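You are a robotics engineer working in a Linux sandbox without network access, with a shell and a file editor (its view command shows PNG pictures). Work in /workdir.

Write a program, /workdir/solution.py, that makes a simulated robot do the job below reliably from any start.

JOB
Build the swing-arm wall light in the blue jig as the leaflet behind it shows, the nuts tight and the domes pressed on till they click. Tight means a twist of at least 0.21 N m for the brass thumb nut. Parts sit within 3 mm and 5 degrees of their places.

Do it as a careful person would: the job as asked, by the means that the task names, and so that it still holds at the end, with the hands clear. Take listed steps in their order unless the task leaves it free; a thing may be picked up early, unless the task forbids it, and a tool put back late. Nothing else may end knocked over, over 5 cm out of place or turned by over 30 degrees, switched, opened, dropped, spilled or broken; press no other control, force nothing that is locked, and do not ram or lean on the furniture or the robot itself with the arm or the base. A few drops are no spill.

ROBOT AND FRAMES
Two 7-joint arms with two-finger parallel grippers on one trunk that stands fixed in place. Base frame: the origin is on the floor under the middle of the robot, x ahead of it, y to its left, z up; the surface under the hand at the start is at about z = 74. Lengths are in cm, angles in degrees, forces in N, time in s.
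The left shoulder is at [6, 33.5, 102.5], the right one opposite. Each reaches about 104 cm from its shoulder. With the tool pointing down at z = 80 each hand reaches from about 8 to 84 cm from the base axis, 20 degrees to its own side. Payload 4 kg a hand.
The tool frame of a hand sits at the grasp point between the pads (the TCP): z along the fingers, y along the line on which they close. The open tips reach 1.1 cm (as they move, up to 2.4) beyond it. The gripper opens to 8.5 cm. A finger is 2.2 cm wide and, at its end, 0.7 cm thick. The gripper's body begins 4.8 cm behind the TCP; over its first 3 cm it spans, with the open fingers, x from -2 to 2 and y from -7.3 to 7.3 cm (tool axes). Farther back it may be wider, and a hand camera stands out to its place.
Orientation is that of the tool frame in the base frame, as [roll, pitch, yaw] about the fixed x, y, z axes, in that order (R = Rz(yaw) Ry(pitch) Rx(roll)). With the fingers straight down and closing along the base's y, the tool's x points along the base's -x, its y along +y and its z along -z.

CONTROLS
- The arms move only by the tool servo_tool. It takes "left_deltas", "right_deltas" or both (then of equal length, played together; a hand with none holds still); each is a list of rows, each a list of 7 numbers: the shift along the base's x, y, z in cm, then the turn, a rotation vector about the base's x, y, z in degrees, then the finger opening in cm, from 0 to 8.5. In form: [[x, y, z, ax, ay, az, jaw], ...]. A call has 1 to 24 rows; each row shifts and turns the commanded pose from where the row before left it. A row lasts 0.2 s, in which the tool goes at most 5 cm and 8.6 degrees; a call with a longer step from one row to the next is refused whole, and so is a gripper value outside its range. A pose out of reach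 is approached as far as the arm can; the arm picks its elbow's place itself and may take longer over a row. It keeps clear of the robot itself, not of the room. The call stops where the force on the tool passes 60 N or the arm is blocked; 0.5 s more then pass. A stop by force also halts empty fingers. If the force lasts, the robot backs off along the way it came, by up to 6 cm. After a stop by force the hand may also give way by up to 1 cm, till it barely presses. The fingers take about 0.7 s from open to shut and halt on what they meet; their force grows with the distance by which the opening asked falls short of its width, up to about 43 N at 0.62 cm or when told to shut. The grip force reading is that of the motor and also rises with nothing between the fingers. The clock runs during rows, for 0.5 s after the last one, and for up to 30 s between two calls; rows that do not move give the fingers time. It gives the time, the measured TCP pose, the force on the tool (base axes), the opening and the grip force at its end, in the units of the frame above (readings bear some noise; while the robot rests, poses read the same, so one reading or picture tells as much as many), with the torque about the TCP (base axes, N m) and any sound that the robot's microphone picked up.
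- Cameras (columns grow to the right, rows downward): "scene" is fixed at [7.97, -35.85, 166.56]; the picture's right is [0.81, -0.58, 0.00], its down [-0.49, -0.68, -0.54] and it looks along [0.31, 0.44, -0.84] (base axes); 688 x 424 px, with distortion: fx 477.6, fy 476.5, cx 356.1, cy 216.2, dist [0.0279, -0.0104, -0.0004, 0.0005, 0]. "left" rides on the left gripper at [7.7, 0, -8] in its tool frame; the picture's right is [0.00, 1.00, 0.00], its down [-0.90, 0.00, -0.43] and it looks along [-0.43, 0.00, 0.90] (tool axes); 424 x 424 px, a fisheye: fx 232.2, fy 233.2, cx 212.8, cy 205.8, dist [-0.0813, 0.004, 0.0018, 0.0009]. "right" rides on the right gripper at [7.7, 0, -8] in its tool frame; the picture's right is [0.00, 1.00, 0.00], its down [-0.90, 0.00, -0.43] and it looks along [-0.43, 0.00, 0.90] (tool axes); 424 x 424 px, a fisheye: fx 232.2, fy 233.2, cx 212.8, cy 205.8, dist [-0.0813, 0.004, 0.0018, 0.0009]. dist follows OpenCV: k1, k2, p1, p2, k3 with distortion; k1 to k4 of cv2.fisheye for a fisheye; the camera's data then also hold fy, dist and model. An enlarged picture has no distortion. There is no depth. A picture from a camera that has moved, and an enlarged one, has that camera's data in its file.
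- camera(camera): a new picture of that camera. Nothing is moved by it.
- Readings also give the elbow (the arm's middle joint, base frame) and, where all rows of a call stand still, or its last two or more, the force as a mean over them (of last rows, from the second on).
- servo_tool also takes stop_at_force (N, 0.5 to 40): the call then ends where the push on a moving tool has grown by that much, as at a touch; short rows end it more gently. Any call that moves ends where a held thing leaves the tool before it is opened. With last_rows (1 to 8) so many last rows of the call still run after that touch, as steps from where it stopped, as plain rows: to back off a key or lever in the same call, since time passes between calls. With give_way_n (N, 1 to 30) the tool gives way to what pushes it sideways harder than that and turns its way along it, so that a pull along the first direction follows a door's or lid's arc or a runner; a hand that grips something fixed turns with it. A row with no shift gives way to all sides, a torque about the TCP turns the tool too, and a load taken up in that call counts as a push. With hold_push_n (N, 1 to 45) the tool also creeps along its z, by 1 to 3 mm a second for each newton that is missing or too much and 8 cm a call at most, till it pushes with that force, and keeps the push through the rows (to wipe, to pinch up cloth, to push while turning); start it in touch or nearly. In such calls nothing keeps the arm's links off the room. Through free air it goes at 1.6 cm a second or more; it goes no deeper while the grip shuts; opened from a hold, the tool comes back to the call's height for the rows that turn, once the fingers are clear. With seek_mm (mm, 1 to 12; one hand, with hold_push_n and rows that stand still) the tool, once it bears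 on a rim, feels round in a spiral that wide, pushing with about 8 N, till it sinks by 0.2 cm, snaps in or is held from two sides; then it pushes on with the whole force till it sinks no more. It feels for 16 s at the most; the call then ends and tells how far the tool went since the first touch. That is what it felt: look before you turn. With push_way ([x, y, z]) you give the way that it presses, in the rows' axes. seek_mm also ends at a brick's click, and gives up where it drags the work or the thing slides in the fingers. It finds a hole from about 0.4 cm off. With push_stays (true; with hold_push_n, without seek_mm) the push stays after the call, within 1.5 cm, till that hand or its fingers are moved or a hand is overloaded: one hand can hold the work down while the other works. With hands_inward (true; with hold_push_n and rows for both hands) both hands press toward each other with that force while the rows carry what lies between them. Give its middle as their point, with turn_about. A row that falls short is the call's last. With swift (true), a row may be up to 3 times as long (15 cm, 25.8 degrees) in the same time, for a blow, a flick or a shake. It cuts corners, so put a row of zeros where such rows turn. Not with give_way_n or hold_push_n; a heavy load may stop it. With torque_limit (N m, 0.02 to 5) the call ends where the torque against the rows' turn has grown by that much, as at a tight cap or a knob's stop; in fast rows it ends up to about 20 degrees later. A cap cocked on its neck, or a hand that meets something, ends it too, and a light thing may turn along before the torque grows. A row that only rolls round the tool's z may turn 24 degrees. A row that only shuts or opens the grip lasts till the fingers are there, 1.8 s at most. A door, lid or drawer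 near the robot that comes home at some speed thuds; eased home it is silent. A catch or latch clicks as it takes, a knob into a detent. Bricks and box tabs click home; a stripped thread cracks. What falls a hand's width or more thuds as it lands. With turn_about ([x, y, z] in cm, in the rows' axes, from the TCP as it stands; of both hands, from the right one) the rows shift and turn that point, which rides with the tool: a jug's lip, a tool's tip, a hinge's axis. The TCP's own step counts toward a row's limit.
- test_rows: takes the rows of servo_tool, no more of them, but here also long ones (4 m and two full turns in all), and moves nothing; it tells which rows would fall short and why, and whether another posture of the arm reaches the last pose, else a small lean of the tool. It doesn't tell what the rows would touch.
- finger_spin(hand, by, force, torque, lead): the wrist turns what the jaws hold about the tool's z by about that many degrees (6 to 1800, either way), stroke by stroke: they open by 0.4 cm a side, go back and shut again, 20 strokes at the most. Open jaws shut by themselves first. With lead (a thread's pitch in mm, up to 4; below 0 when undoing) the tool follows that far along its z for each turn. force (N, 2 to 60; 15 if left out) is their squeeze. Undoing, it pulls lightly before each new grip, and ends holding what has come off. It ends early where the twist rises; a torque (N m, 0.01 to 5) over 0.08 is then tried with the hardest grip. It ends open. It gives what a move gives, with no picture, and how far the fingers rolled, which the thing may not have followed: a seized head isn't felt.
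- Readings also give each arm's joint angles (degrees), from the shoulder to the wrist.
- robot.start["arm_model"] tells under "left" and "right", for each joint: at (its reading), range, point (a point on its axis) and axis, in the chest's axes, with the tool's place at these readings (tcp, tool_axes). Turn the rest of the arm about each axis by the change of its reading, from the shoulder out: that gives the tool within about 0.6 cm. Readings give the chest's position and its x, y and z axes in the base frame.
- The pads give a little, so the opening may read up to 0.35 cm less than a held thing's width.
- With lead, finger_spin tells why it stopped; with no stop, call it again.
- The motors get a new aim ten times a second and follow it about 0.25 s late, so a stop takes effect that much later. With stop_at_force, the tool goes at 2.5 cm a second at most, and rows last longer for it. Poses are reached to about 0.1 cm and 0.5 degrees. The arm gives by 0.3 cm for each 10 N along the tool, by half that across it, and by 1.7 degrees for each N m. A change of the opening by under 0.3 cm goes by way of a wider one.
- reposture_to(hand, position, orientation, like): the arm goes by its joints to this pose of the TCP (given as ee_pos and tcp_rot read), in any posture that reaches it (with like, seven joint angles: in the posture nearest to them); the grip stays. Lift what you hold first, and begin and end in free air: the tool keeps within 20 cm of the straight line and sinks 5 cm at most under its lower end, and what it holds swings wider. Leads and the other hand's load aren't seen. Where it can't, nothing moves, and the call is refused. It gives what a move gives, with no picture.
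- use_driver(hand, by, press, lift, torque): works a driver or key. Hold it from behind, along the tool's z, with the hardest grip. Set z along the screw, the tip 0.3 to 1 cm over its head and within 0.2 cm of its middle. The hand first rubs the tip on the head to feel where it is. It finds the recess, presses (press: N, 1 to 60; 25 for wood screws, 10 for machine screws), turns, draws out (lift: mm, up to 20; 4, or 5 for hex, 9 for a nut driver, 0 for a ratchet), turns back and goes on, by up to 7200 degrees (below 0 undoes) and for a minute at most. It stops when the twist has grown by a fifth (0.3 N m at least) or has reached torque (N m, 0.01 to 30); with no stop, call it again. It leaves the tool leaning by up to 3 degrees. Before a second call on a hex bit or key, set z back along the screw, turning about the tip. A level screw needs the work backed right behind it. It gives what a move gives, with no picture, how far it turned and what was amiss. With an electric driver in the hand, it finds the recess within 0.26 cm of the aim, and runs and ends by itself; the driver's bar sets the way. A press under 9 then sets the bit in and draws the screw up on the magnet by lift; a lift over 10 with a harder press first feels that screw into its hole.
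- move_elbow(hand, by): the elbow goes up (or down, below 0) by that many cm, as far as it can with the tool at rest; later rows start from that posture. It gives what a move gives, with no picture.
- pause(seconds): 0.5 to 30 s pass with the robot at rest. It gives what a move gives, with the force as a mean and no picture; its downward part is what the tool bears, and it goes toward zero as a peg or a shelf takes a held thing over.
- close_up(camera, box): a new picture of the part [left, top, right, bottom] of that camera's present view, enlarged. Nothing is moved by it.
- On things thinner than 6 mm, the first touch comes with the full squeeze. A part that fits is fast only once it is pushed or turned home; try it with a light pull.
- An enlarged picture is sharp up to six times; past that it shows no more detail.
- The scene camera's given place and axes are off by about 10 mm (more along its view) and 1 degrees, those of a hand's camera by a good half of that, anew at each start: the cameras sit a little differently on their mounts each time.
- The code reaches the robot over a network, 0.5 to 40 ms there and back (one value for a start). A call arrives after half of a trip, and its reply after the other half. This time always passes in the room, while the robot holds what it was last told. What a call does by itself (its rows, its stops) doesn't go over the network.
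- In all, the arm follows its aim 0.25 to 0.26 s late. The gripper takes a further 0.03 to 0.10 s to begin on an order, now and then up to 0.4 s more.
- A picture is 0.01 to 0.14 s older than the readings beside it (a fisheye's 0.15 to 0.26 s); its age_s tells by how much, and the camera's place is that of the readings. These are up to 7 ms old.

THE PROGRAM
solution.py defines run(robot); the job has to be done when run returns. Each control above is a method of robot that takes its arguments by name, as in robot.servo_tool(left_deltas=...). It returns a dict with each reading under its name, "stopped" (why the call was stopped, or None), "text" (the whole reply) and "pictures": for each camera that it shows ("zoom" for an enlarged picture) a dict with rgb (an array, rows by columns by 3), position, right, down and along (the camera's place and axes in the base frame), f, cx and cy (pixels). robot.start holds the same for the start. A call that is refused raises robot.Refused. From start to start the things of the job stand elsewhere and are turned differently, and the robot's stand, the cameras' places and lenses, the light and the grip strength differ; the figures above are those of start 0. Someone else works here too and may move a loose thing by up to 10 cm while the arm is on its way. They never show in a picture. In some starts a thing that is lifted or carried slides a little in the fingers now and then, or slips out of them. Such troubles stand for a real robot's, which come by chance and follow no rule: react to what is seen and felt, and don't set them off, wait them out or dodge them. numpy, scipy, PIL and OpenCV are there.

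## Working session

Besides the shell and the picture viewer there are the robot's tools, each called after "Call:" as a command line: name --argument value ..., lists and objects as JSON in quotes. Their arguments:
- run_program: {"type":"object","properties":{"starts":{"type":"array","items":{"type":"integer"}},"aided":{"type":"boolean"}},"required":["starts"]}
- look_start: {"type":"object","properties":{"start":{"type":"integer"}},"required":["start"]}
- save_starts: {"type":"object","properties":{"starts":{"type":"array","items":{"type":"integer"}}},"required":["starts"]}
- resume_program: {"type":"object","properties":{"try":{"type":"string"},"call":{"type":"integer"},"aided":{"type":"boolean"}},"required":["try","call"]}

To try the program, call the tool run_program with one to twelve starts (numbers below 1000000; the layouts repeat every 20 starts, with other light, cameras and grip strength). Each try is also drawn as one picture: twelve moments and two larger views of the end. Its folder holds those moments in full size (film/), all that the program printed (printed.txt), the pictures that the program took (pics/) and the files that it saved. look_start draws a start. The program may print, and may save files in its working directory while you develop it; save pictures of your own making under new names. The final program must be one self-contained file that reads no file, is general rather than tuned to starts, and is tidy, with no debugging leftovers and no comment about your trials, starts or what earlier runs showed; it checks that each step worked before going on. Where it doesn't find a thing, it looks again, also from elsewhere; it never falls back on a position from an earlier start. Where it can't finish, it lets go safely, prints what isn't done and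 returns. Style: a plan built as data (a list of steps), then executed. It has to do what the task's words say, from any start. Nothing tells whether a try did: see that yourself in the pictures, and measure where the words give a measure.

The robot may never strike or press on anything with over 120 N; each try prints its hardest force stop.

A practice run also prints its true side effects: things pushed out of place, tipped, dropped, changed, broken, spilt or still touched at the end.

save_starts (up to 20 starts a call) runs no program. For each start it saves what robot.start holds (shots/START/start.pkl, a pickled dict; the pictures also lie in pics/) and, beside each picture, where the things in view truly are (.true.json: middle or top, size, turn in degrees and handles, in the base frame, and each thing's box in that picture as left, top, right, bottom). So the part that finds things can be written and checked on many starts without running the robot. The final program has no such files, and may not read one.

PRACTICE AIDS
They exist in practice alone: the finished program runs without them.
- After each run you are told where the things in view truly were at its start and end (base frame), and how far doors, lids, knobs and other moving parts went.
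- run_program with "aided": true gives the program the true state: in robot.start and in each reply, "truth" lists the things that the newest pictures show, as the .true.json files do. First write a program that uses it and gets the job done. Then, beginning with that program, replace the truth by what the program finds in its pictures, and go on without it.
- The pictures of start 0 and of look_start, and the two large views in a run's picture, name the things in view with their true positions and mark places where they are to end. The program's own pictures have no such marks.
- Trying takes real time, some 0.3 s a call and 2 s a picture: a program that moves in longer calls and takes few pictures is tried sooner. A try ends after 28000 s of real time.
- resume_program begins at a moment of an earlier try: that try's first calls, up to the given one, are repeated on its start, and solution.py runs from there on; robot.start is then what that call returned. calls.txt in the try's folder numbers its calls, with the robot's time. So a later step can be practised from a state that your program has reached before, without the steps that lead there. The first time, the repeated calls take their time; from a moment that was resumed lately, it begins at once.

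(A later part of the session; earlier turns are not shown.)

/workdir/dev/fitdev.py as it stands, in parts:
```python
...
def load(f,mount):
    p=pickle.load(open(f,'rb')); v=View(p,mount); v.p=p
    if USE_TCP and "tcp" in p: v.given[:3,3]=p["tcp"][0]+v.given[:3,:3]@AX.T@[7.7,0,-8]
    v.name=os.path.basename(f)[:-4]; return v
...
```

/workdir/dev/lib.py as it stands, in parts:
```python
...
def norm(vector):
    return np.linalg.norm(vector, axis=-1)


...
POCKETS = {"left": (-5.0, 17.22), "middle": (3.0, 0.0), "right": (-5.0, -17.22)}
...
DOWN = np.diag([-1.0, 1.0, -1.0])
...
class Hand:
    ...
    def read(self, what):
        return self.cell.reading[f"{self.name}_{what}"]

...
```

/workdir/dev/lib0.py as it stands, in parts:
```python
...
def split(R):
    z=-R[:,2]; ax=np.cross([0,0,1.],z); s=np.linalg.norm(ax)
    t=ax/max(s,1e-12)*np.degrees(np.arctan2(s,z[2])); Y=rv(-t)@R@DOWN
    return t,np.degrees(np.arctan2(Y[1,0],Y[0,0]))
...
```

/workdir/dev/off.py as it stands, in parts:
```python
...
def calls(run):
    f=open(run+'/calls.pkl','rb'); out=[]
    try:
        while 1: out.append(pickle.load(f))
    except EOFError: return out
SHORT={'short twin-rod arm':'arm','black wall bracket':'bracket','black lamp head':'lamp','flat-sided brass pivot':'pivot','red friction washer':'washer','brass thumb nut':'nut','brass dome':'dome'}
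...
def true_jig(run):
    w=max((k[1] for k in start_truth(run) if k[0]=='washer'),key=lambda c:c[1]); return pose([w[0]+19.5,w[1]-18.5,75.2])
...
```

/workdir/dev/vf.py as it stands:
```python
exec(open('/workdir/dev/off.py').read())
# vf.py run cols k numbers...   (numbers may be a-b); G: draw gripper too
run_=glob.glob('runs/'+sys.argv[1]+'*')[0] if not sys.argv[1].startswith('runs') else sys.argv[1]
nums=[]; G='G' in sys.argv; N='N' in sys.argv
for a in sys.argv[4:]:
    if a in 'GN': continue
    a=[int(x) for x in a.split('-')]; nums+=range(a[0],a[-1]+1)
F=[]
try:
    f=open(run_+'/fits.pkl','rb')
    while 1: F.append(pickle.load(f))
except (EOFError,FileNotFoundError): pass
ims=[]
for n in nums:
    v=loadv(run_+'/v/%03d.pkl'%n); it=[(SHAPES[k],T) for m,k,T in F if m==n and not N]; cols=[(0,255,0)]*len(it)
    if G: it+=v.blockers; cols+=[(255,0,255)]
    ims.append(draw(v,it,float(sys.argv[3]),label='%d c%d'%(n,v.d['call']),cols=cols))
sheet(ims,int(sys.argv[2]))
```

```bash
cd /workdir && grep -E "sound" runs/019_start19/log.txt | cut -c1-160; sed -n '/^\[106[0-9] /,/^\[1165 /p' runs/019_start19/log.txt | grep -E "stroke|spin|lowered|confirm|short" | cut -c1-170; python3 - <<'EOF'
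exec(open('/workdir/dev/off.py').read())
C=calls('runs/019_start19')
for i in (583,654,745,767,1136,1143):
    n,kw,r=C[i]; h=kw['hand']; print(i,n,kw,r[h+'_wrist_torque'],r[h+'_force'],r[h+'_opening'],r['time']-C[i-1][2]['time'])
print(C[654][2]['text'][-400:])
EOF
```

```text
[1062 1981s]    confirm 205 nut ('middle',) [-0.03  0.    0.38] [-0.01 -0.04  0.  ] 0.037 0.450
[1065 1985s]    confirm 206 nut ('middle',) [-0.01 -0.01  0.4 ] [ 0.03 -0.01  0.  ] 0.065 0.450
[1068 1989s]    confirm 207 nut ('middle',) [-0.04  0.04  0.27] [-0.04 -0.06 -0.  ] 0.070 0.450
[1113 2052s]    lowered nut left 0.025 [-0.01 -0.02] [-1.0, -0.1, 5.3]
[1117 2055s]    confirm 219 nut ('middle',) [-0.01  0.01  0.11] [ 0.06  0.07 -0.  ] 0.783 0.450
[1123 2067s]    stroke 0.109 [0.01 0.01 0.15] 2.760 3.300 [0.0, 0.03, 0.01] [1.2, 62.4, -67.6, 75.8, 57.1, 77.9, 118.5]
[1128 2079s]    stroke -0.021 [ 0.11 -0.01  0.1 ] 2.750 4.300 [0.0, -0.02, 0.02] [2.7, 59.0, -60.9, 76.0, 51.4, 73.7, 121.6]
[1133 2092s]    stroke -0.150 [0.06 0.03 0.07] 2.810 3.800 [0.0, -0.02, -0.02] [1.0, 62.5, -67.7, 76.0, 57.2, 77.7, 118.3]
[1136 2118s]    spin [-0.    0.02 -0.03] fingers rolled: 360.0 | strokes: 3
[1140 2129s]    stroke -0.279 [ 0.03  0.02 -0.05] 2.760 2.800 [0.01, 0.02, 0.01] [2.0, 60.0, -62.8, 76.2, 52.9, 74.4, 120.5]
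[1143 2156s]    spin [ 0.09 -0.08  0.01] fingers rolled: 360.0 | strokes: 3
[1147 2168s]    stroke -0.408 [-0.  0. -0.] 2.770 2.700 [0.02, -0.03, 0.04] [2.1, 59.7, -62.3, 76.3, 52.6, 74.2, 120.7]
[1150 2194s]    spin [ 0.03  0.01 -0.02] fingers rolled: 360.0 | strokes: 3
[1154 2206s]    stroke -0.537 [0.08 0.01 0.01] 2.770 2.500 [0.02, 0.0, 0.0] [0.5, 63.8, -70.2, 76.0, 59.4, 79.1, 117.3]
[1157 2232s]    spin [ 0.11  0.02 -0.01] fingers rolled: 360.0 | strokes: 3
[1161 2244s]    stroke -0.666 [-0.01 -0.04 -0.04] 2.780 3.600 [-0.02, 0.0, 0.01] [2.0, 59.9, -62.7, 76.6, 53.1, 74.0, 120.3]
[1164 2271s]    spin [ 0.09 -0.07  0.04] fingers rolled: 360.0 | strokes: 3
[1168 2282s]    stroke -0.796 [-0.05  0.01 -0.05] 2.780 2.800 [0.0, -0.02, 0.01] [2.1, 59.8, -62.3, 76.4, 52.4, 74.0, 120.4]
[1171 2309s]    spin [ 0.02 -0.08 -0.09] fingers rolled: 360.0 | strokes: 3
[1175 2320s]    stroke -0.925 [ 0.06 -0.01 -0.01] 2.770 4.300 [-0.02, -0.03, 0.02] [0.6, 63.9, -70.2, 75.9, 59.4, 79.2, 117.1]
[1178 2346s]    spin [ 0.11  0.05 -0.  ] fingers rolled: 360.0 | strokes: 3
[1182 2358s]    stroke -1.054 [ 0.02  0.01 -0.07] 2.800 5.200 [0.03, 0.0, 0.05] [0.4, 63.8, -70.1, 76.4, 59.4, 78.7, 117.0]
[1185 2384s]    spin [ 0.1  -0.01 -0.05] fingers rolled: 360.0 | strokes: 3
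[1189 2396s]    stroke -1.183 [ 0.02 -0.04 -0.07] 2.770 2.400 [0.05, -0.03, -0.01] [0.5, 64.1, -70.5, 76.1, 59.7, 79.3, 117.0]
[1192 2423s]    spin [0.01 0.   0.01] fingers rolled: 360.0 | strokes: 3
[1196 2434s]    stroke -1.312 [ 0.01 -0.07 -0.01] 2.780 3.000 [-0.01, -0.02, -0.01] [0.5, 64.1, -70.5, 75.9, 59.5, 79.4, 117.0]
[1199 2461s]    spin [ 0.01 -0.02 -0.11] fingers rolled: 360.0 | strokes: 3
[1204 2466s]    confirm 220 nut ('middle',) [-0.03 -0.01  0.05] [-0.03  0.02 -0.  ] 0.728 0.450
[1237 2510s]    stroke 0.051 [-0.09 -0.02  0.04] 2.790 4.200 [-0.01, 0.01, -0.01] [2.1, 59.7, -62.5, 76.6, 52.9, 74.1, 120.3]
[1242 2523s]    stroke -0.078 [-0.04 -0.   -0.04] 2.740 3.800 [0.02, 0.0, 0.01] [2.1, 59.9, -62.7, 76.4, 52.9, 74.3, 120.4]
[1245 2550s]    spin [ 0.12  0.01 -0.07] fingers rolled: 360.0 | strokes: 3
[1249 2561s]    stroke -0.207 [0.01 0.01 0.01] 2.760 4.300 [-0.02, 0.04, 0.02] [0.4, 64.1, -70.5, 76.0, 59.6, 79.4, 117.3]
[1252 2588s]    spin [ 0.07  0.01 -0.  ] fingers rolled: 360.0 | strokes: 3
[1256 2599s]    stroke -0.337 [ 0.04  0.01 -0.  ] 2.810 4.600 [-0.03, 0.0, 0.02] [0.2, 64.0, -70.6, 76.3, 59.6, 78.9, 117.0]
[1259 2626s]    spin [-0.02 -0.06  0.02] fingers rolled: 360.0 | strokes: 3
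[1263 2638s]    stroke -0.466 [ 0.02  0.03 -0.01] 2.760 2.800 [-0.05, 0.01, 0.0] [0.4, 63.9, -70.4, 76.4, 59.8, 79.0, 116.8]
[1266 2664s]    spin [-0.01  0.02 -0.02] fingers rolled: 360.0 | strokes: 3
[1270 2676s]    stroke -0.595 [-0.02  0.06 -0.04] 2.770 2.900 [-0.04, 0.05, -0.01] [0.3, 63.9, -70.3, 76.3, 59.4, 78.9, 116.8]
[1273 2703s]    spin [-0.04  0.01 -0.01] fingers rolled: 360.0 | strokes: 3
[1277 2714s]    stroke -0.724 [ 0.09 -0.   -0.01] 2.790 3.500 [-0.05, 0.02, 0.0] [0.1, 64.9, -72.2, 76.1, 61.1, 80.2, 116.4]
[1280 2741s]    spin [-0.08 -0.08 -0.13] fingers rolled: 360.0 | strokes: 3
[1284 2752s]    stroke -0.853 [0.04 0.06 0.02] 2.800 3.100 [0.02, 0.02, 0.0] [2.2, 59.8, -62.3, 76.0, 52.5, 74.4, 120.8]
[1287 2779s]    spin [ 0.    0.05 -0.07] fingers rolled: 360.0 | strokes: 3
[1291 2791s]    stroke -0.982 [ 0.04 -0.02 -0.02] 2.790 2.300 [-0.02, 0.01, 0.01] [0.2, 63.9, -70.4, 76.3, 59.5, 78.8, 116.9]
[1294 2817s]    spin [-0.07 -0.02 -0.1 ] fingers rolled: 360.0 | strokes: 3
[1298 2829s]    stroke -1.112 [ 0.07 -0.   -0.01] 2.780 4.500 [0.02, -0.06, 0.01] [0.4, 63.9, -70.3, 76.0, 59.5, 79.1, 117.1]
[1301 2856s]    spin [ 0.1  -0.02  0.03] fingers rolled: 360.0 | strokes: 3
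[1305 2867s]    stroke -1.241 [0.   0.01 0.02] 2.760 4.900 [0.03, -0.03, -0.03] [0.6, 64.0, -70.4, 75.9, 59.5, 79.4, 117.2]
[1308 2894s]    spin [-0.07  0.02  0.01] fingers rolled: 360.0 | strokes: 3
[1312 2906s]    stroke -1.370 [ 0.   -0.   -0.06] 2.820 4.900 [0.04, 0.02, -0.01] [2.3, 59.8, -62.2, 76.2, 52.7, 74.3, 120.4]
[1315 2933s]    spin [-0.04 -0.   -0.01] fingers rolled: 360.0 | strokes: 3
[1320 2938s]    confirm 229 nut ('middle',) [-0.02  0.02  0.06] [-0.06 -0.01  0.01] 0.739 0.450
[1353 2980s]    stroke 0.055 [-0.04  0.03  0.07] 2.770 4.600 [-0.05, 0.04, -0.01] [2.0, 59.9, -62.8, 76.2, 52.9, 74.6, 120.5]
[1358 2993s]    stroke -0.074 [-0.03  0.03  0.06] 2.780 4.500 [0.01, 0.0, 0.03] [0.5, 63.5, -69.5, 75.9, 58.4, 78.7, 117.8]
[1361 3021s]    spin [ 0.01 -0.07  0.04] fingers rolled: 360.0 | strokes: 3
[1365 3032s]    stroke -0.203 [ 0.   -0.01  0.03] 2.780 2.700 [0.02, 0.02, 0.0] [2.1, 59.7, -62.3, 76.4, 52.6, 74.1, 120.5]
[1368 3059s]    spin [-0.03 -0.05  0.03] fingers rolled: 360.0 | strokes: 3
[1372 3070s]    stroke -0.332 [ 0.    0.02 -0.03] 2.830 5.500 [-0.02, -0.03, 0.01] [2.0, 59.8, -62.5, 76.4, 52.7, 74.2, 120.2]
[1375 3097s]    spin [-0.11  0.01 -0.09] fingers rolled: 360.0 | strokes: 3
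[1379 3109s]    stroke -0.462 [0.02 0.02 0.03] 2.770 3.000 [0.01, 0.0, -0.01] [0.3, 63.8, -70.2, 76.2, 59.2, 78.9, 117.1]
[1382 3136s]    spin [ 0.02  0.03 -0.07] fingers rolled: 360.0 | strokes: 3
[1386 3147s]    stroke -0.591 [-0.03  0.01 -0.04] 2.770 2.900 [0.0, -0.01, 0.04] [0.5, 63.9, -70.1, 75.9, 59.2, 79.2, 117.1]
[1389 3175s]    spin [0.02 0.09 0.03] fingers rolled: 360.0 | strokes: 3
[1393 3186s]    stroke -0.720 [-0.01  0.03 -0.01] 2.810 3.400 [-0.02, 0.02, 0.01] [2.0, 59.8, -62.6, 76.4, 52.9, 74.3, 120.3]
[1396 3213s]    spin [-0.05 -0.02 -0.  ] fingers rolled: 360.0 | strokes: 3
[1400 3225s]    stroke -0.849 [-0.01  0.04 -0.03] 2.790 3.100 [-0.04, -0.01, 0.0] [0.2, 63.9, -70.4, 76.5, 59.6, 78.8, 116.6]
[1403 3252s]    spin [ 0.02  0.09 -0.05] fingers rolled: 360.0 | strokes: 3
[1407 3265s]    stroke -0.978 [-0.05 -0.   -0.02] 2.790 5.100 [-0.03, -0.04, 0.0] [0.3, 64.0, -70.5, 76.2, 59.5, 79.2, 116.9]
[1410 3291s]    spin [-0.04  0.04 -0.06] fingers rolled: 360.0 | strokes: 3
[1414 3303s]    stroke -1.107 [ 0.05 -0.01  0.09] 2.830 5.200 [-0.01, 0.01, 0.02] [0.5, 63.9, -70.4, 76.0, 59.6, 79.4, 116.9]
[1417 3330s]    spin [0.01 0.01 0.07] fingers rolled: 360.0 | strokes: 3
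[1421 3341s]    stroke -1.237 [ 0.02  0.01 -0.  ] 2.760 2.700 [0.0, 0.03, -0.02] [0.2, 63.9, -70.3, 76.2, 59.2, 78.8, 117.6]
[1424 3367s]    spin [-0.03 -0.01 -0.01] fingers rolled: 360.0 | strokes: 3
[1428 3379s]    stroke -1.366 [ 0.01 -0.01  0.05] 2.720 3.000 [0.03, -0.02, 0.0] [2.0, 59.7, -62.4, 76.4, 52.5, 74.0, 120.6]
[1431 3406s]    spin [ 0.    0.03 -0.12] fingers rolled: 360.0 | strokes: 3
[1436 3410s]    confirm 238 nut ('middle',) [0.04 0.09 0.09] [-0.19  0.02 -0.02] 0.698 0.450
[1469 3455s]    stroke 0.095 [-0.01  0.01  0.18] 2.780 4.100 [-0.08, 0.03, -0.04] [-0.1, 65.0, -72.7, 76.1, 61.2, 80.8, 116.2]
[1474 3467s]    stroke -0.035 [-0.   -0.01  0.12] 2.760 3.700 [-0.04, 0.06, 0.01] [1.4, 60.9, -65.0, 76.3, 54.6, 75.8, 119.5]
[1479 3479s]    stroke -0.164 [0.11 0.01 0.05] 2.760 3.500 [-0.03, 0.03, 0.01] [0.2, 63.7, -70.0, 76.1, 58.9, 78.8, 117.4]
[1482 3506s]    spin [-0.04 -0.09 -0.04] fingers rolled: 360.0 | strokes: 3
[1486 3518s]    stroke -0.293 [ 0.04  0.02 -0.  ] 2.760 3.600 [-0.07, 0.0, 0.0] [0.3, 62.9, -68.6, 76.5, 57.8, 77.6, 117.6]
[1489 3544s]    spin [ 0.06 -0.02  0.01] fingers rolled: 360.0 | strokes: 3
[1493 3556s]    stroke -0.422 [ 0.06  0.   -0.01] 2.770 3.100 [0.07, -0.01, 0.02] [0.3, 63.9, -70.3, 76.2, 59.5, 79.1, 117.1]
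[1496 3582s]    spin [-0.   -0.03  0.01] fingers rolled: 360.0 | strokes: 3
[1500 3594s]    stroke -0.551 [ 0.02 -0.01 -0.05] 2.790 3.400 [0.0, 0.03, 0.01] [2.1, 59.9, -62.4, 76.2, 52.6, 74.4, 120.5]
[1503 3620s]    spin [-0.01 -0.04 -0.15] fingers rolled: 360.0 | strokes: 3
[1507 3632s]    stroke -0.680 [-0.06  0.02 -0.04] 2.750 3.100 [0.03, 0.03, 0.0] [2.2, 59.3, -61.8, 76.7, 52.2, 73.7, 120.4]
[1510 3658s]    spin [-0.04 -0.04 -0.02] fingers rolled: 360.0 | strokes: 3
[1514 3670s]    stroke -0.810 [-0.02  0.03 -0.03] 2.760 4.300 [-0.02, 0.0, 0.0] [0.2, 63.8, -70.4, 76.6, 59.5, 78.8, 116.7]
[1517 3697s]    spin [-0.06 -0.02 -0.11] fingers rolled: 360.0 | strokes: 3
[1521 3708s]    stroke -0.939 [ 0.05 -0.02  0.02] 2.790 5.500 [-0.04, 0.09, -0.03] [0.2, 63.9, -70.4, 76.1, 59.2, 79.0, 117.3]
[1524 3736s]    spin [-0.07 -0.02  0.03] fingers rolled: 360.0 | strokes: 3
[1528 3747s]    stroke -1.068 [ 0.01 -0.04 -0.03] 2.770 3.300 [0.0, 0.0, 0.0] [1.5, 60.7, -64.4, 76.5, 54.4, 75.2, 119.3]
[1531 3774s]    spin [ 0.02 -0.01 -0.03] fingers rolled: 360.0 | strokes: 3
[1536 3786s]    stroke -1.197 [ 0.02 -0.03  0.05] 2.770 3.300 [0.02, 0.01, -0.04] [0.7, 63.9, -70.2, 75.9, 59.4, 79.5, 116.9]
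[1539 3813s]    spin [-0.02 -0.01  0.01] fingers rolled: 360.0 | strokes: 3
[1543 3824s]    stroke -1.326 [0.08 0.01 0.03] 2.740 3.200 [0.0, -0.03, 0.0] [2.0, 59.8, -62.4, 76.1, 52.4, 74.4, 121.0]
[1546 3851s]    spin [ 0.05  0.01 -0.01] fingers rolled: 360.0 | strokes: 3
[1551 3856s]    confirm 247 nut ('middle',) [-0.05  0.04  0.11] [-0.11  0.   -0.01] 0.763 0.450
[1585 3901s]    stroke 0.109 [-0.06  0.02  0.13] 2.780 4.200 [-0.08, 0.05, 0.0] [1.7, 59.7, -62.8, 76.5, 52.7, 74.3, 120.7]
[1590 3914s]    stroke -0.020 [-0.01  0.    0.11] 2.830 5.100 [-0.05, 0.05, -0.01] [1.9, 60.0, -62.9, 76.2, 52.9, 74.8, 120.5]
[1595 3926s]    stroke -0.149 [0.03 0.04 0.03] 2.730 3.300 [-0.03, -0.02, -0.01] [1.9, 60.1, -63.0, 76.2, 53.2, 74.8, 120.2]
[1598 3953s]    spin [-0.01  0.   -0.08] fingers rolled: 360.0 | strokes: 3
[1602 3964s]    stroke -0.278 [0.08 0.   0.04] 2.760 3.000 [-0.04, 0.0, 0.0] [0.1, 63.9, -70.5, 76.2, 59.4, 79.1, 117.6]
[1605 3991s]    spin [-0.   -0.04 -0.07] fingers rolled: 360.0 | strokes: 3
[1609 4003s]    stroke -0.407 [ 0.01 -0.03  0.05] 2.810 3.500 [0.03, 0.01, -0.01] [-0.1, 63.8, -70.6, 76.7, 59.6, 78.7, 116.7]
[1612 4029s]    spin [-0.01 -0.03  0.07] fingers rolled: 360.0 | strokes: 3
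[1616 4040s]    stroke -0.536 [ 0.04  0.   -0.01] 2.730 2.800 [-0.03, 0.01, -0.02] [2.0, 59.6, -62.2, 76.4, 52.4, 74.0, 120.5]
[1619 4067s]    spin [-0.06  0.01 -0.1 ] fingers rolled: 360.0 | strokes: 3
[1623 4079s]    stroke -0.666 [ 0.01 -0.02  0.03] 2.800 4.700 [-0.01, 0.04, -0.01] [0.0, 63.9, -70.5, 76.4, 59.3, 78.9, 116.9]
[1626 4106s]    spin [-0.   -0.1  -0.04] fingers rolled: 360.0 | strokes: 3
[1631 4118s]    stroke -0.795 [ 0.04  0.04 -0.01] 2.730 2.400 [-0.01, 0.0, -0.03] [0.4, 63.1, -68.8, 76.0, 57.8, 78.1, 118.1]
[1634 4144s]    spin [-0.05 -0.04  0.1 ] fingers rolled: 360.0 | strokes: 3
[1638 4156s]    stroke -0.924 [ 0.03  0.01 -0.03] 2.760 2.900 [0.01, 0.01, 0.02] [-0.1, 64.0, -70.8, 76.6, 59.7, 79.0, 116.9]
[1641 4183s]    spin [-0.02  0.01  0.04] fingers rolled: 360.0 | strokes: 3
[1645 4194s]    stroke -1.053 [ 0.04 -0.05 -0.03] 2.800 3.300 [-0.04, 0.07, -0.01] [0.4, 64.0, -70.4, 76.2, 59.6, 79.3, 116.8]
[1648 4221s]    spin [-0.06  0.01 -0.09] fingers rolled: 360.0 | strokes: 3
[1652 4232s]    stroke -1.182 [ 0.01  0.   -0.04] 2.760 2.900 [-0.08, 0.04, 0.0] [-0.1, 64.0, -70.8, 76.7, 59.8, 78.9, 116.9]
[1655 4259s]    spin [-0.01 -0.03 -0.  ] fingers rolled: 360.0 | strokes: 3
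[1659 4270s]    stroke -1.311 [ 0.03 -0.03 -0.01] 2.740 5.000 [0.0, 0.0, -0.01] [0.5, 63.5, -69.6, 76.1, 58.8, 78.8, 117.2]
[1662 4297s]    spin [-0.02  0.   -0.05] fingers rolled: 360.0 | strokes: 3
[1667 4302s]    confirm 256 nut ('middle',) [-0.04 -0.05  0.46] [-0.08 -0.06 -0.01] 0.730 0.450
[1700 4345s]    stroke 0.457 [-0.04 -0.04  0.43] 2.760 3.500 [0.0, -0.05, 0.03] [2.1, 59.6, -62.8, 76.0, 52.6, 75.0, 120.3]
[1705 4357s]    stroke 0.328 [-0.03  0.02  0.35] 2.780 3.600 [-0.01, 0.01, 0.0] [0.6, 63.1, -69.5, 75.9, 58.5, 79.2, 117.5]
[1710 4370s]    stroke 0.199 [-0.05  0.01  0.16] 2.800 4.900 [-0.01, 0.0, 0.0] [0.4, 63.2, -69.7, 76.5, 58.9, 78.6, 116.9]
[1715 4382s]    stroke 0.070 [-0.    0.01  0.09] 2.780 3.800 [0.0, 0.03, -0.02] [0.4, 63.4, -69.6, 76.3, 58.8, 78.7, 117.0]
[1720 4395s]    stroke -0.059 [-0.    0.01 -0.03] 2.740 5.100 [0.0, 0.06, 0.03] [0.4, 63.5, -69.8, 76.4, 59.1, 78.7, 117.0]
[1725 4407s]    stroke -0.188 [-0.04  0.03  0.05] 2.800 4.600 [-0.04, 0.0, 0.01] [0.3, 63.7, -70.0, 76.0, 58.8, 79.1, 117.3]
[1728 4434s]    spin [-0.08 -0.06  0.04] fingers rolled: 360.0 | strokes: 3
[1733 4446s]    stroke -0.318 [-0.   -0.01  0.06] 2.760 3.100 [-0.03, 0.03, 0.01] [0.0, 63.9, -70.8, 76.8, 59.9, 78.9, 116.6]
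[1736 4473s]    spin [-0.05  0.02  0.06] fingers rolled: 360.0 | strokes: 3
[1740 4484s]    stroke -0.447 [ 0.04  0.01 -0.07] 2.750 2.800 [0.02, 0.0, 0.0] [1.9, 59.8, -62.4, 76.4, 52.5, 74.2, 120.7]
[1743 4511s]    spin [ 0.04  0.04 -0.  ] fingers rolled: 360.0 | strokes: 3
[1747 4523s]    stroke -0.576 [-0.    0.01 -0.04] 2.750 3.400 [-0.04, 0.02, 0.02] [0.1, 63.8, -70.3, 76.4, 59.2, 78.8, 116.9]
[1750 4550s]    spin [-0.02  0.07 -0.06] fingers rolled: 360.0 | strokes: 3
[1754 4561s]    stroke -0.705 [ 0.03  0.   -0.  ] 2.800 3.400 [-0.02, 0.08, 0.02] [0.3, 63.8, -70.2, 76.2, 59.3, 79.1, 116.7]
[1757 4588s]    spin [0.01 0.05 0.01] fingers rolled: 360.0 | strokes: 3
[1761 4599s]    stroke -0.834 [ 0.01 -0.03 -0.02] 2.770 3.200 [-0.03, 0.08, -0.02] [0.3, 63.8, -70.4, 76.5, 59.7, 79.0, 116.6]
[1764 4626s]    spin [-0.05  0.03 -0.  ] fingers rolled: 360.0 | strokes: 3
[1768 4638s]    stroke -0.963 [-0.    0.   -0.04] 2.780 4.500 [-0.02, 0.04, 0.0] [2.1, 59.6, -62.3, 76.6, 52.8, 74.0, 120.0]
[1771 4665s]    spin [ 0.01 -0.01  0.01] fingers rolled: 360.0 | strokes: 3
[1776 4670s]    confirm 265 nut ('middle',) [ 0.03 -0.03  0.55] [-0.1   0.03 -0.03] 0.694 0.450
[1809 4713s]    stroke 0.548 [-0.02  0.02  0.53] 2.790 5.500 [-0.05, 0.02, 0.0] [1.7, 59.4, -63.1, 76.6, 52.8, 74.5, 120.1]
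[1814 4725s]    stroke 0.419 [-0.01  0.01  0.4 ] 2.700 3.300 [-0.02, 0.03, 0.0] [0.5, 62.1, -68.1, 76.5, 57.2, 77.5, 117.9]
[1819 4738s]    stroke 0.289 [-0.    0.02  0.19] 2.730 4.600 [-0.05, 0.06, -0.01] [1.6, 59.8, -63.2, 76.6, 53.2, 74.5, 120.0]
[1824 4750s]    stroke 0.160 [-0.    0.03  0.06] 2.790 5.100 [0.0, -0.01, 0.0] [0.2, 63.4, -69.7, 76.3, 58.5, 78.5, 117.3]
[1829 4762s]    stroke 0.031 [-0.07  0.05 -0.01] 2.770 3.800 [-0.01, 0.02, -0.01] [0.1, 63.5, -70.0, 76.8, 59.0, 78.4, 116.6]
[1834 4775s]    stroke -0.098 [-0.03  0.04 -0.  ] 2.800 5.200 [-0.05, 0.04, 0.02] [-0.2, 64.3, -71.4, 76.7, 60.2, 79.4, 116.3]
[1837 4803s]    spin [-0.02  0.01 -0.09] fingers rolled: 360.0 | strokes: 3
[1841 4814s]    stroke -0.227 [-0.03  0.06  0.03] 2.770 2.400 [-0.03, 0.06, -0.01] [1.8, 59.9, -62.8, 76.6, 52.9, 74.4, 120.2]
[1844 4841s]    spin [-0.03  0.   -0.05] fingers rolled: 360.0 | strokes: 3
[1848 4852s]    stroke -0.356 [-0.    0.03  0.08] 2.780 3.000 [-0.02, 0.01, 0.03] [0.2, 62.8, -68.7, 76.7, 57.9, 77.5, 117.5]
[1851 4879s]    spin [-0.04 -0.03  0.05] fingers rolled: 360.0 | strokes: 3
[1855 4891s]    stroke -0.486 [-0.02  0.06 -0.08] 2.750 2.700 [0.0, 0.02, -0.03] [0.2, 63.9, -70.2, 76.3, 59.3, 79.1, 116.7]
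[1858 4917s]    spin [ 0.02  0.05 -0.06] fingers rolled: 360.0 | strokes: 3
[1862 4928s]    stroke -0.615 [0.03 0.01 0.1 ] 2.780 2.900 [0.02, 0.02, 0.0] [0.2, 63.8, -70.5, 76.4, 59.5, 79.1, 116.9]
[1865 4955s]    spin [-0.12  0.01  0.04] fingers rolled: 360.0 | strokes: 3
[1869 4967s]    stroke -0.744 [ 0.04  0.05 -0.02] 2.800 3.100 [0.01, 0.0, -0.01] [0.1, 63.9, -70.5, 76.4, 59.5, 79.0, 116.8]
[1872 4994s]    spin [0.01 0.06 0.04] fingers rolled: 360.0 | strokes: 3
[1877 5006s]    stroke -0.873 [ 0.05  0.01 -0.01] 2.770 3.800 [-0.01, -0.01, -0.02] [0.2, 64.2, -70.6, 75.7, 59.2, 79.5, 117.5]
[1880 5033s]    spin [-0.01 -0.07 -0.07] fingers rolled: 360.0 | strokes: 3
583 finger_spin {'hand': 'right', 'by': 360, 'torque': 0.3, 'lead': 1.5} [-0.01, -0.03, -0.01] [-0.1, -0.6, 0.2] 4.26 29.100000000000023
654 finger_spin {'hand': 'left', 'by': 360, 'torque': 0.3, 'lead': 1.5} [0.02, -0.03, -0.01] [0.4, -0.2, -0.4] 4.28 28.300000000000182
745 finger_spin {'hand': 'left', 'by': 360, 'torque': 0.3, 'lead': 1.5} [-0.03, 0.02, -0.01] [-0.6, -0.2, -0.9] 4.25 40.90000000000009
767 finger_spin {'hand': 'left', 'by': 360, 'torque': 0.3, 'lead': 1.5} [0.03, -0.03, 0.0] [-0.4, 0.0, 0.6] 4.22 31.700000000000045
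1136 finger_spin {'hand': 'left', 'by': 360, 'torque': 0.3, 'lead': 1.5} [0.0, -0.02, 0.0] [0.2, -0.1, 0.2] 4.22 22.40000000000009
1143 finger_spin {'hand': 'left', 'by': 360, 'torque': 0.3, 'lead': 1.5} [-0.02, -0.01, -0.01] [-0.1, 0.4, 0.1] 4.21 22.600000000000364
 0.0, 49.7]
right_force: [0.3, -0.5, 0.4]
right_mean force: [-0.19, -0.02, -0.17]
right_wrist_torque: [-0.01, -0.03, 0.01]
right_opening: 3.72
right_grasp_force: 0.0
right_joint angles: [-44.8, 17.3, -31.2, 92.7, 9.1, 72.9, 61.7]
right_elbow: [14.17, -41.82, 142.87]
chest position: [-0.0, 0.01, 102.48]
chest axes: [[1.0, 0.0, 0.0], [0.0, 1.0, 0.0], [0.0, 0.0, 1.0]]
fingers rolled: 360.0
strokes: 3
```

```bash
cd /workdir && sed -n '/^\[77[0-9] /,/^\[1118 /p' runs/019_start19/log.txt | grep -v -E "settled|short:|pivot [0-9]|missing|confirm" | cut -c1-140 | head -50; python3 - <<'EOF'
exec(open('/workdir/dev/off.py').read())
C=calls('runs/019_start19'); last=None
for i,c in enumerate(C[1:],1):
    if 770<i<1210 and c[2].get('truth'):
        t=[(x['centre'],x['yaw'],x['tilt'],x['foot_top_z']) for x in c[2]['truth'] if 'nut' in x['name'] and not(abs(x['centre'][0]-46.35)<.3 and x['centre'][2]>83)]
        if t and t!=last: print(i,t); last=t
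EOF
```

```text
[771 1574s] PICK nut left [ 31.65 -13.98  75.88] 5.638 4.800 (0, 0, 0) 120.000 [ 0. -0.  0.] lean 0
[774 1578s]    track 131 nut [ 31.65 -13.93  75.88] 0.000 -0.849 0.831
[777 1581s]    track 132 nut [ 31.65 -13.94  75.88] 0.000 -0.734 0.856
[780 1586s]    gripped nut 2.780 21.100 [-0.05  0.05  0.02] [ 0.01 -0.22 -0.03] [1.0, -0.5, 0.2]
[781 1587s] STEP nut ('middle',) 7.930
[782 1590s] TROUBLE put on the nut (middle) the nut has slipped out of the fingers
[819 1633s] survey nut 0.82 [ 41.1 -11.4  75.9] 0; dome 0.80 [38.5 -6.6 76.3] 0; dome 0.69 [38.5  0.7 76.3] 0; dome 0.68 [ 38.5 -14.   76.3]
[819 1633s]    vs truth:
[820 1633s] PICK dome right [38.49 -6.64 76.33] 2.083 6.600 (0, 0, 0.6) -90.000 [ 0. -0.  0.] lean 0
[823 1655s]    track 144 dome [38.52 -6.64 76.33] 0.000 -1.141 0.978
[826 1657s]    track 145 dome [38.52 -6.63 76.33] 0.000 -1.274 0.976
[830 1663s]    gripped dome 4.610 20.500 [-0.04  0.13  0.08] [-0.   -0.1  -0.27] [0.5, -0.5, 0.6]
[831 1664s] PUT DOWN dome [32.49 -7.45 76.33] tilt 0
[833 1669s]    lowered dome left -0.001 [ 0.1  -0.12] [0.9, 0.8, -0.4]
[861 1697s] survey nut 0.79 [ 41.1 -11.4  75.9] 0; dome 0.82 [32.6 -7.6 76.3] 0; dome 0.68 [38.5  0.6 76.3] 0; dome 0.62 [ 38.4 -14.   76.3]
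[861 1697s]    vs truth:
[864 1719s] PICK dome right [ 38.45 -13.97  76.33] 2.427 6.600 (0, 0, 0.6) -135.000 [ 0. -0.  0.] lean 0
[867 1723s]    track 154 dome [ 38.5  -14.01  76.33] 0.000 -8.566 0.986
[870 1725s]    track 155 dome [ 38.51 -14.01  76.33] 0.000 -8.464 0.933
[874 1731s]    gripped dome 4.580 20.800 [ 0.06 -0.02 -0.03] [-0.12  0.16 -0.06] [-0.3, -0.1, 0.1]
[875 1732s] PUT DOWN dome [ 34.5  -17.45  76.33] tilt 0
[877 1737s]    lowered dome left 0.019 [ 0.   -0.05] [0.4, 0.5, -0.4]
[905 1767s] survey nut 0.82 [ 41.1 -11.4  75.9] 0; dome 0.83 [32.6 -7.6 76.3] 0; dome 0.73 [ 34.4 -17.6  76.3] 0; dome 0.68 [38.5  0.6 76.3]
[905 1767s]    vs truth:
[906 1767s] PICK nut left [ 41.14 -11.44  75.88] 4.405 4.800 (0, 0, 0) 180.000 [ 0. -0.  0.] lean 0
[909 1781s]    track 164 nut [ 41.14 -11.46  75.89] 0.000 -1.117 0.861
[912 1783s]    track 165 nut [ 41.13 -11.45  75.89] 0.000 -1.222 0.193
[912 1783s] TROUBLE put on the nut (middle) the nut is not where it was
[949 1828s] survey nut 0.81 [ 41.1 -11.4  75.9] 0; dome 0.74 [32.6 -7.6 76.3] 0; dome 0.70 [38.5  0.6 76.3] 0; dome 0.70 [ 34.4 -17.5  76.3]
[949 1828s]    vs truth:
[952 1839s] PICK nut left [ 41.13 -11.43  75.88] 4.405 4.800 (0, 0, 0) 180.000 [ 0. -0.  0.] lean 0
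[955 1844s]    track 177 nut [ 41.16 -11.46  75.88] 0.000 -0.315 0.870
[958 1846s]    track 178 nut [ 41.15 -11.46  75.89] 0.000 -0.192 0.202
[958 1846s] TROUBLE put on the nut (middle) the nut is not where it was
[995 1889s] survey nut 0.84 [ 41.1 -11.4  75.9] 0; dome 0.76 [32.6 -7.6 76.3] 0; dome 0.75 [ 34.4 -17.5  76.3] 0; dome 0.69 [38.5  0.6 76.3]
[995 1889s]    vs truth:
[998 1897s] PICK nut left [ 41.12 -11.45  75.88] 4.407 4.800 (0, 0, 0) 180.000 [ 0. -0.  0.] lean 0
[1001 1903s]    track 190 nut [ 41.15 -11.45  75.88] 0.000 -1.198 0.869
[1004 1905s]    track 191 nut [ 41.14 -11.45  75.89] 0.000 -0.898 0.203
[1004 1905s] TROUBLE put on the nut (middle) the nut is not where it was
[1041 1949s] survey nut 0.79 [ 41.1 -11.4  75.9] 0; dome 0.76 [32.6 -7.6 76.3] 0; dome 0.76 [ 34.4 -17.5  76.3] 0; dome 0.69 [38.5  0.7 76.3
[1041 1949s]    vs truth:
[1044 1959s] PICK nut left [ 41.12 -11.44  75.88] 4.407 4.800 (0, 0, 0) 180.000 [ 0. -0.  0.] lean 0
[1047 1964s]    track 203 nut [ 41.13 -11.45  75.88] 0.000 0.327 0.865
[1050 1966s]    track 204 nut [ 41.13 -11.45  75.89] 0.000 1.293 0.632
[1055 1972s]    gripped nut 2.810 21.200 [0.07 0.01 0.07] [ 0.1   0.   -0.01] [-1.3, 0.2, 0.0]
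[1056 1973s] STEP nut ('middle',) 7.930
[1057 1975s] TROUBLE put on the nut (middle) the nut has slipped out of the fingers
[1094 2019s] survey nut 0.76 [ 41.1 -10.3  75.9] 0; dome 0.76 [32.6 -7.6 76.3] 0; dome 0.72 [ 34.4 -17.5  76.3] 0; dome 0.67 [38.5  0.6 76.3
[1094 2019s]    vs truth:
771 [([31.7, -14.0, 75.8], -90.0, 0, [75.2, 76.5])]
781 [([31.7, -14.0, 77.8], -90.0, 0, [77.2, 78.5])]
782 [([41.2, -11.5, 75.8], -129.0, 180, [75.2, 76.5])]
1055 [([41.2, -11.5, 75.9], -129.0, 180, [75.2, 76.5])]
1056 [([41.2, -11.5, 77.9], -129.0, 180, [77.2, 78.5])]
1057 [([41.1, -10.3, 75.8], -124.0, 180, [75.2, 76.5])]
1107 [([41.1, -10.2, 77.8], -124.0, 180, [77.2, 78.5])]
1108 [([53.5, 4.6, 88.3], -123.0, 179, [87.6, 88.9])]
1109 [([53.5, 4.6, 88.2], -123.0, 180, [87.6, 88.9])]
1111 [([54.5, 4.5, 86.9], -123.0, 180, [86.3, 87.6])]
1112 [([54.4, 4.5, 85.4], -123.0, 180, [84.8, 86.1])]
1113 [([54.3, 4.6, 83.1], -123.0, 180, [82.5, 83.8])]
1123 [([54.4, 4.6, 83.3], -63.0, 180, [82.6, 83.9])]
1124 [([54.4, 4.6, 83.1], -63.0, 180, [82.5, 83.8])]
1128 [([54.4, 4.6, 83.4], -15.0, 180, [82.7, 84.0])]
1129 [([54.4, 4.6, 83.1], -15.0, 180, [82.5, 83.8])]
1132 [([54.3, 4.6, 83.1], -17.0, 180, [82.5, 83.8])]
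1133 [([54.4, 4.7, 83.3], 35.0, 180, [82.7, 84.0])]
1134 [([54.4, 4.6, 83.1], 34.0, 180, [82.5, 83.8])]
1136 [([54.3, 4.7, 83.1], 35.0, 180, [82.5, 83.8])]
1139 [([54.3, 4.6, 83.1], 36.0, 180, [82.5, 83.8])]
1140 [([54.4, 4.6, 83.2], 96.0, 180, [82.5, 83.8])]
1141 [([54.3, 4.6, 83.1], 96.0, 180, [82.5, 83.8])]
1143 [([54.3, 4.6, 83.1], 95.0, 180, [82.5, 83.8])]
1147 [([54.3, 4.6, 83.3], 140.0, 180, [82.6, 83.9])]
1148 [([54.3, 4.6, 83.1], 140.0, 180, [82.5, 83.8])]
1150 [([54.3, 4.6, 83.1], 138.0, 180, [82.5, 83.8])]
1154 [([54.4, 4.6, 83.3], -174.0, 180, [82.6, 84.0])]
1155 [([54.4, 4.6, 83.1], -174.0, 180, [82.5, 83.8])]
1160 [([54.3, 4.6, 83.1], -174.0, 180, [82.5, 83.8])]
1161 [([54.3, 4.5, 83.2], -122.0, 180, [82.6, 83.9])]
1162 [([54.3, 4.6, 83.1], -122.0, 180, [82.5, 83.8])]
1164 [([54.4, 4.5, 83.1], -121.0, 180, [82.5, 83.8])]
1168 [([54.3, 4.6, 83.3], -62.0, 180, [82.6, 83.9])]
1169 [([54.3, 4.6, 83.1], -62.0, 180, [82.5, 83.8])]
1171 [([54.3, 4.5, 83.1], -62.0, 180, [82.5, 83.8])]
1174 [([54.4, 4.6, 83.1], -63.0, 180, [82.5, 83.8])]
1175 [([54.4, 4.6, 83.3], -13.0, 180, [82.6, 83.9])]
1176 [([54.4, 4.5, 83.1], -14.0, 180, [82.5, 83.8])]
1178 [([54.3, 4.6, 83.1], -13.0, 180, [82.5, 83.8])]
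1182 [([54.3, 4.6, 83.2], 38.0, 180, [82.6, 83.9])]
1183 [([54.4, 4.6, 83.1], 38.0, 180, [82.5, 83.8])]
1185 [([54.3, 4.6, 83.1], 39.0, 180, [82.5, 83.8])]
1189 [([54.3, 4.6, 83.2], 96.0, 180, [82.6, 83.9])]
1190 [([54.3, 4.6, 83.1], 96.0, 180, [82.5, 83.8])]
1192 [([54.3, 4.6, 83.1], 95.0, 180, [82.5, 83.8])]
1196 [([54.3, 4.5, 83.3], 141.0, 180, [82.6, 83.9])]
1197 [([54.4, 4.6, 83.1], 141.0, 180, [82.5, 83.8])]
1199 [([54.3, 4.6, 83.1], 142.0, 180, [82.5, 83.8])]
```

```bash
cd /workdir && python3 dev/vf.py 019_start19 4 0.95 131 132 164 165 203 204 218 219 N
```

```text
(no output)
```

View /workdir/view/v.png

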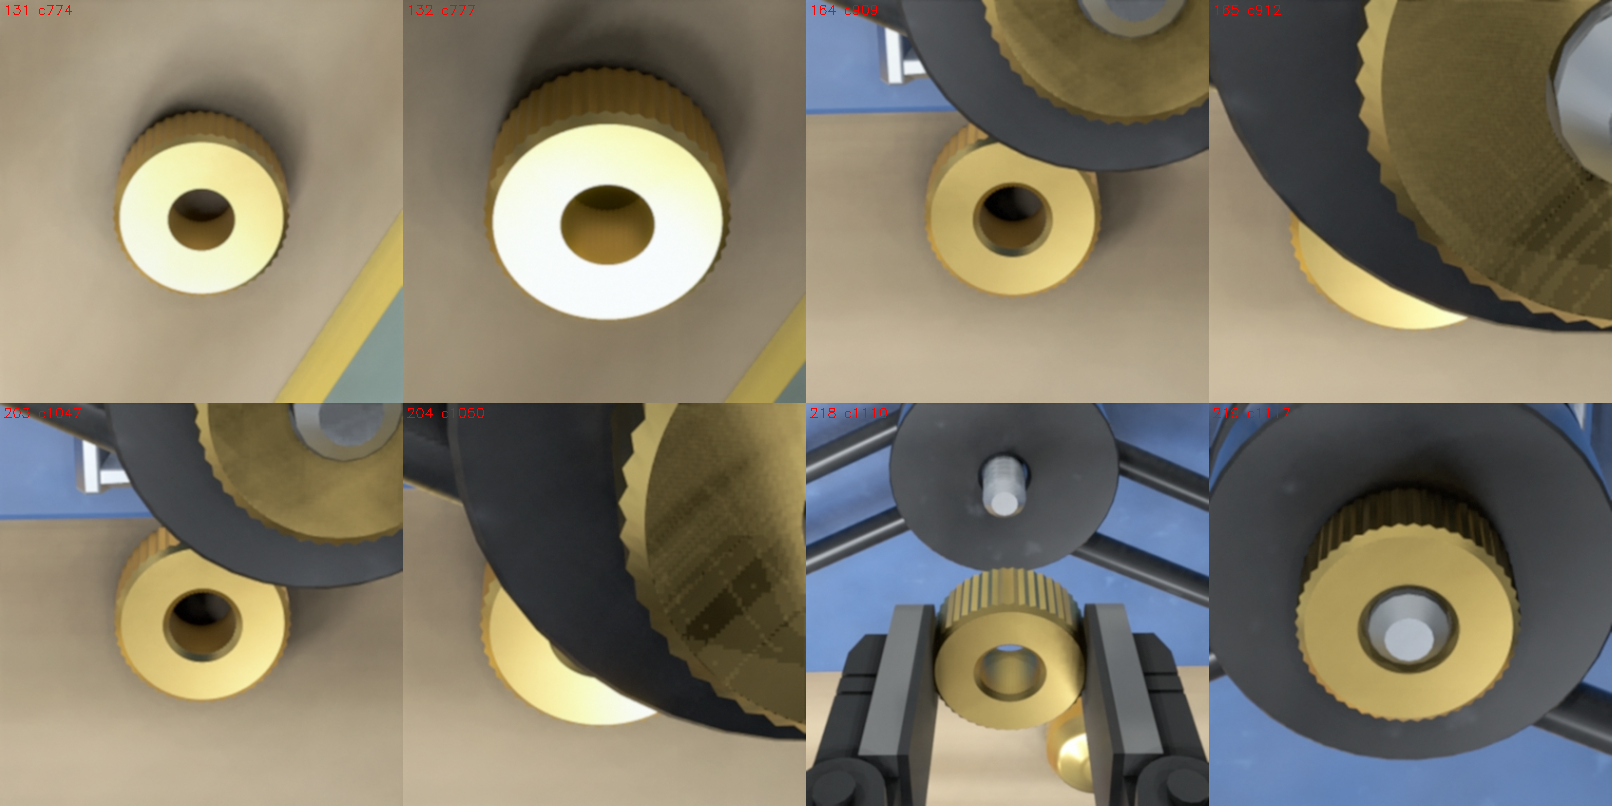

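```bash
cd /workdir && python3 - <<'EOF'
exec(open('/workdir/dev/off.py').read())
for run_ in sorted(glob.glob('runs/01[579]_*')):
    C=calls(run_); seen={}
    V={pickle.load(open(f,'rb'))['call']:int(f[-7:-4]) for f in glob.glob(run_+'/v/*.pkl')}
    for i,c in enumerate(C[1:],1):
        if c[0]=='close_up':
            for x in c[2].get('truth') or []:
                if x.get('tilt',0)>50 and x['name'] in SHORT: seen.setdefault((SHORT[x['name']],round(x['tilt'],-1),tuple(np.round(x['centre']).astype(int).tolist())),[]).append(V.get(i))
    for k,v in seen.items(): print(run_,k,v[:12])
EOF
```

```text
runs/015_start2 ('lamp', 60, (44, -20, 84)) [65]
runs/015_start2 ('lamp', 50, (44, -20, 85)) [79]
runs/017_start20 ('bracket', 90, (54, 51, 77)) [63, 64, 65, 66, 67, 68, 69, 70, 71, 72, 73, 74]
runs/017_start20 ('bracket', 60, (55, 24, 89)) [77]
runs/017_start20 ('bracket', 60, (55, 23, 89)) [78, 79, 80, 134, 135, 136]
runs/017_start20 ('bracket', 50, (55, 23, 89)) [81, 82, 83]
runs/017_start20 ('bracket', 80, (53, 50, 77)) [98, 99, 100, 101, 102, 103, 104, 105, 106, 107, 108, 109]
runs/017_start20 ('bracket', 60, (54, 23, 88)) [112, 133]
runs/017_start20 ('bracket', 50, (54, 23, 89)) [113, 114, 115]
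runs/017_start20 ('bracket', 60, (55, 23, 88)) [116, 117, 118, 137, 138, 139]
runs/017_start21 ('washer', 90, (-115, 43, 2)) [68, 69, 70, 71, 72, 73, 74, 75, 76, 77, 78, 79]
runs/019_start19 ('pivot', 100, (38, 11, 76)) [29, 30, 31, 32, 33, 34, 35, 36, 37, 38, 39, 40]
runs/019_start19 ('nut', 180, (41, -12, 76)) [133, 134, 135, 136, 137, 138, 139, 140, 141, 142, 143, 144]
runs/019_start19 ('nut', 180, (41, -10, 76)) [205, 206, 207, 208, 209, 210, 211, 212, 213, 214, 215, 216]
runs/019_start19 ('nut', 180, (54, 5, 88)) [218]
runs/019_start19 ('nut', 180, (54, 5, 83)) [219, 220, 221, 222, 223, 224, 225, 226, 227, 228, 229, 230]
```

```bash
cd /workdir && python3 - <<'EOF'
exec(open('/workdir/dev/off.py').read())
import re
for run_ in sorted(glob.glob('runs/019_*')):
    C=calls(run_); L=open(run_+'/log.txt').read().splitlines(); J=true_jig(run_)
    print(run_[-7:], 'jig err', np.array([float(x) for x in re.search(r'jig \[(.*?)\]',L[0]).group(1).split()])-J[:3,3], end=' ')
    for n,l in enumerate(L):
        if 'lowered pivot' in l and not any('PUT DOWN' in m for m in L[n-3:n]):
            i=int(l[1:].split()[0]); out=[]
            t=min((x for x in C[i][2]['truth'] if 'pivot' in x['name']),key=lambda x:-x['centre'][2]+99*(min(norm(np.array(x['centre'][:2])-J[:2,3]-p) for p in POCKETS.values())>1)+0*x['centre'][2])
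            h=list(C[i][1])[0][:-7]; tcp=np.array(C[i][2][h+'_ee_pos'])
            t=min((x for x in C[i][2]['truth'] if 'pivot' in x['name']),key=lambda x:norm(tcp-x['centre']))
            e=min((np.array(t['centre'][:2])-J[:2,3]-p for p in POCKETS.values()),key=norm)
            if float(l.split()[5])>0.2: print('\n    ',h,l[12:55],'true',e,t['centre'][2],t['yaw'],t['tilt'],end='')
    print()
EOF
```

```text
start11 jig err [0.   0.02 0.07] 
     right   lowered pivot left 0.548 [0.11 0.09] [0.6 true [0.1 0.1] 81.5 117.0 0
start13 jig err [-0.02 -0.01  0.03] 
start14 jig err [-0.02  0.01  0.01] 
start15 jig err [0.   0.02 0.08] 
start18 jig err [-0.01  0.01  0.08] 
     right  lowered pivot left 0.490 [-0.06  0.01] [-0 true [-0.1   0.02] 81.5 -90.0 0
start19 jig err [-0.02  0.07  0.03] 
start20 jig err [-0.03  0.01  0.12] 
start21 jig err [0.01 0.03 0.13] 
     left   lowered pivot left 0.548 [-0.12 -0.03] [- true [-0.2  -0.02] 81.5 -90.0 2
     left   lowered pivot left 0.602 [-0.14 -0.06] [1 true [-0.2  0. ] 81.5 -91.0 2
_start4 jig err [ 0.    0.02 -0.03] 
_start5 jig err [ 0.03 -0.02  0.04] 
_start8 jig err [ 0.01  0.04 -0.01] 
_start9 jig err [-0.01  0.02  0.11] 
```

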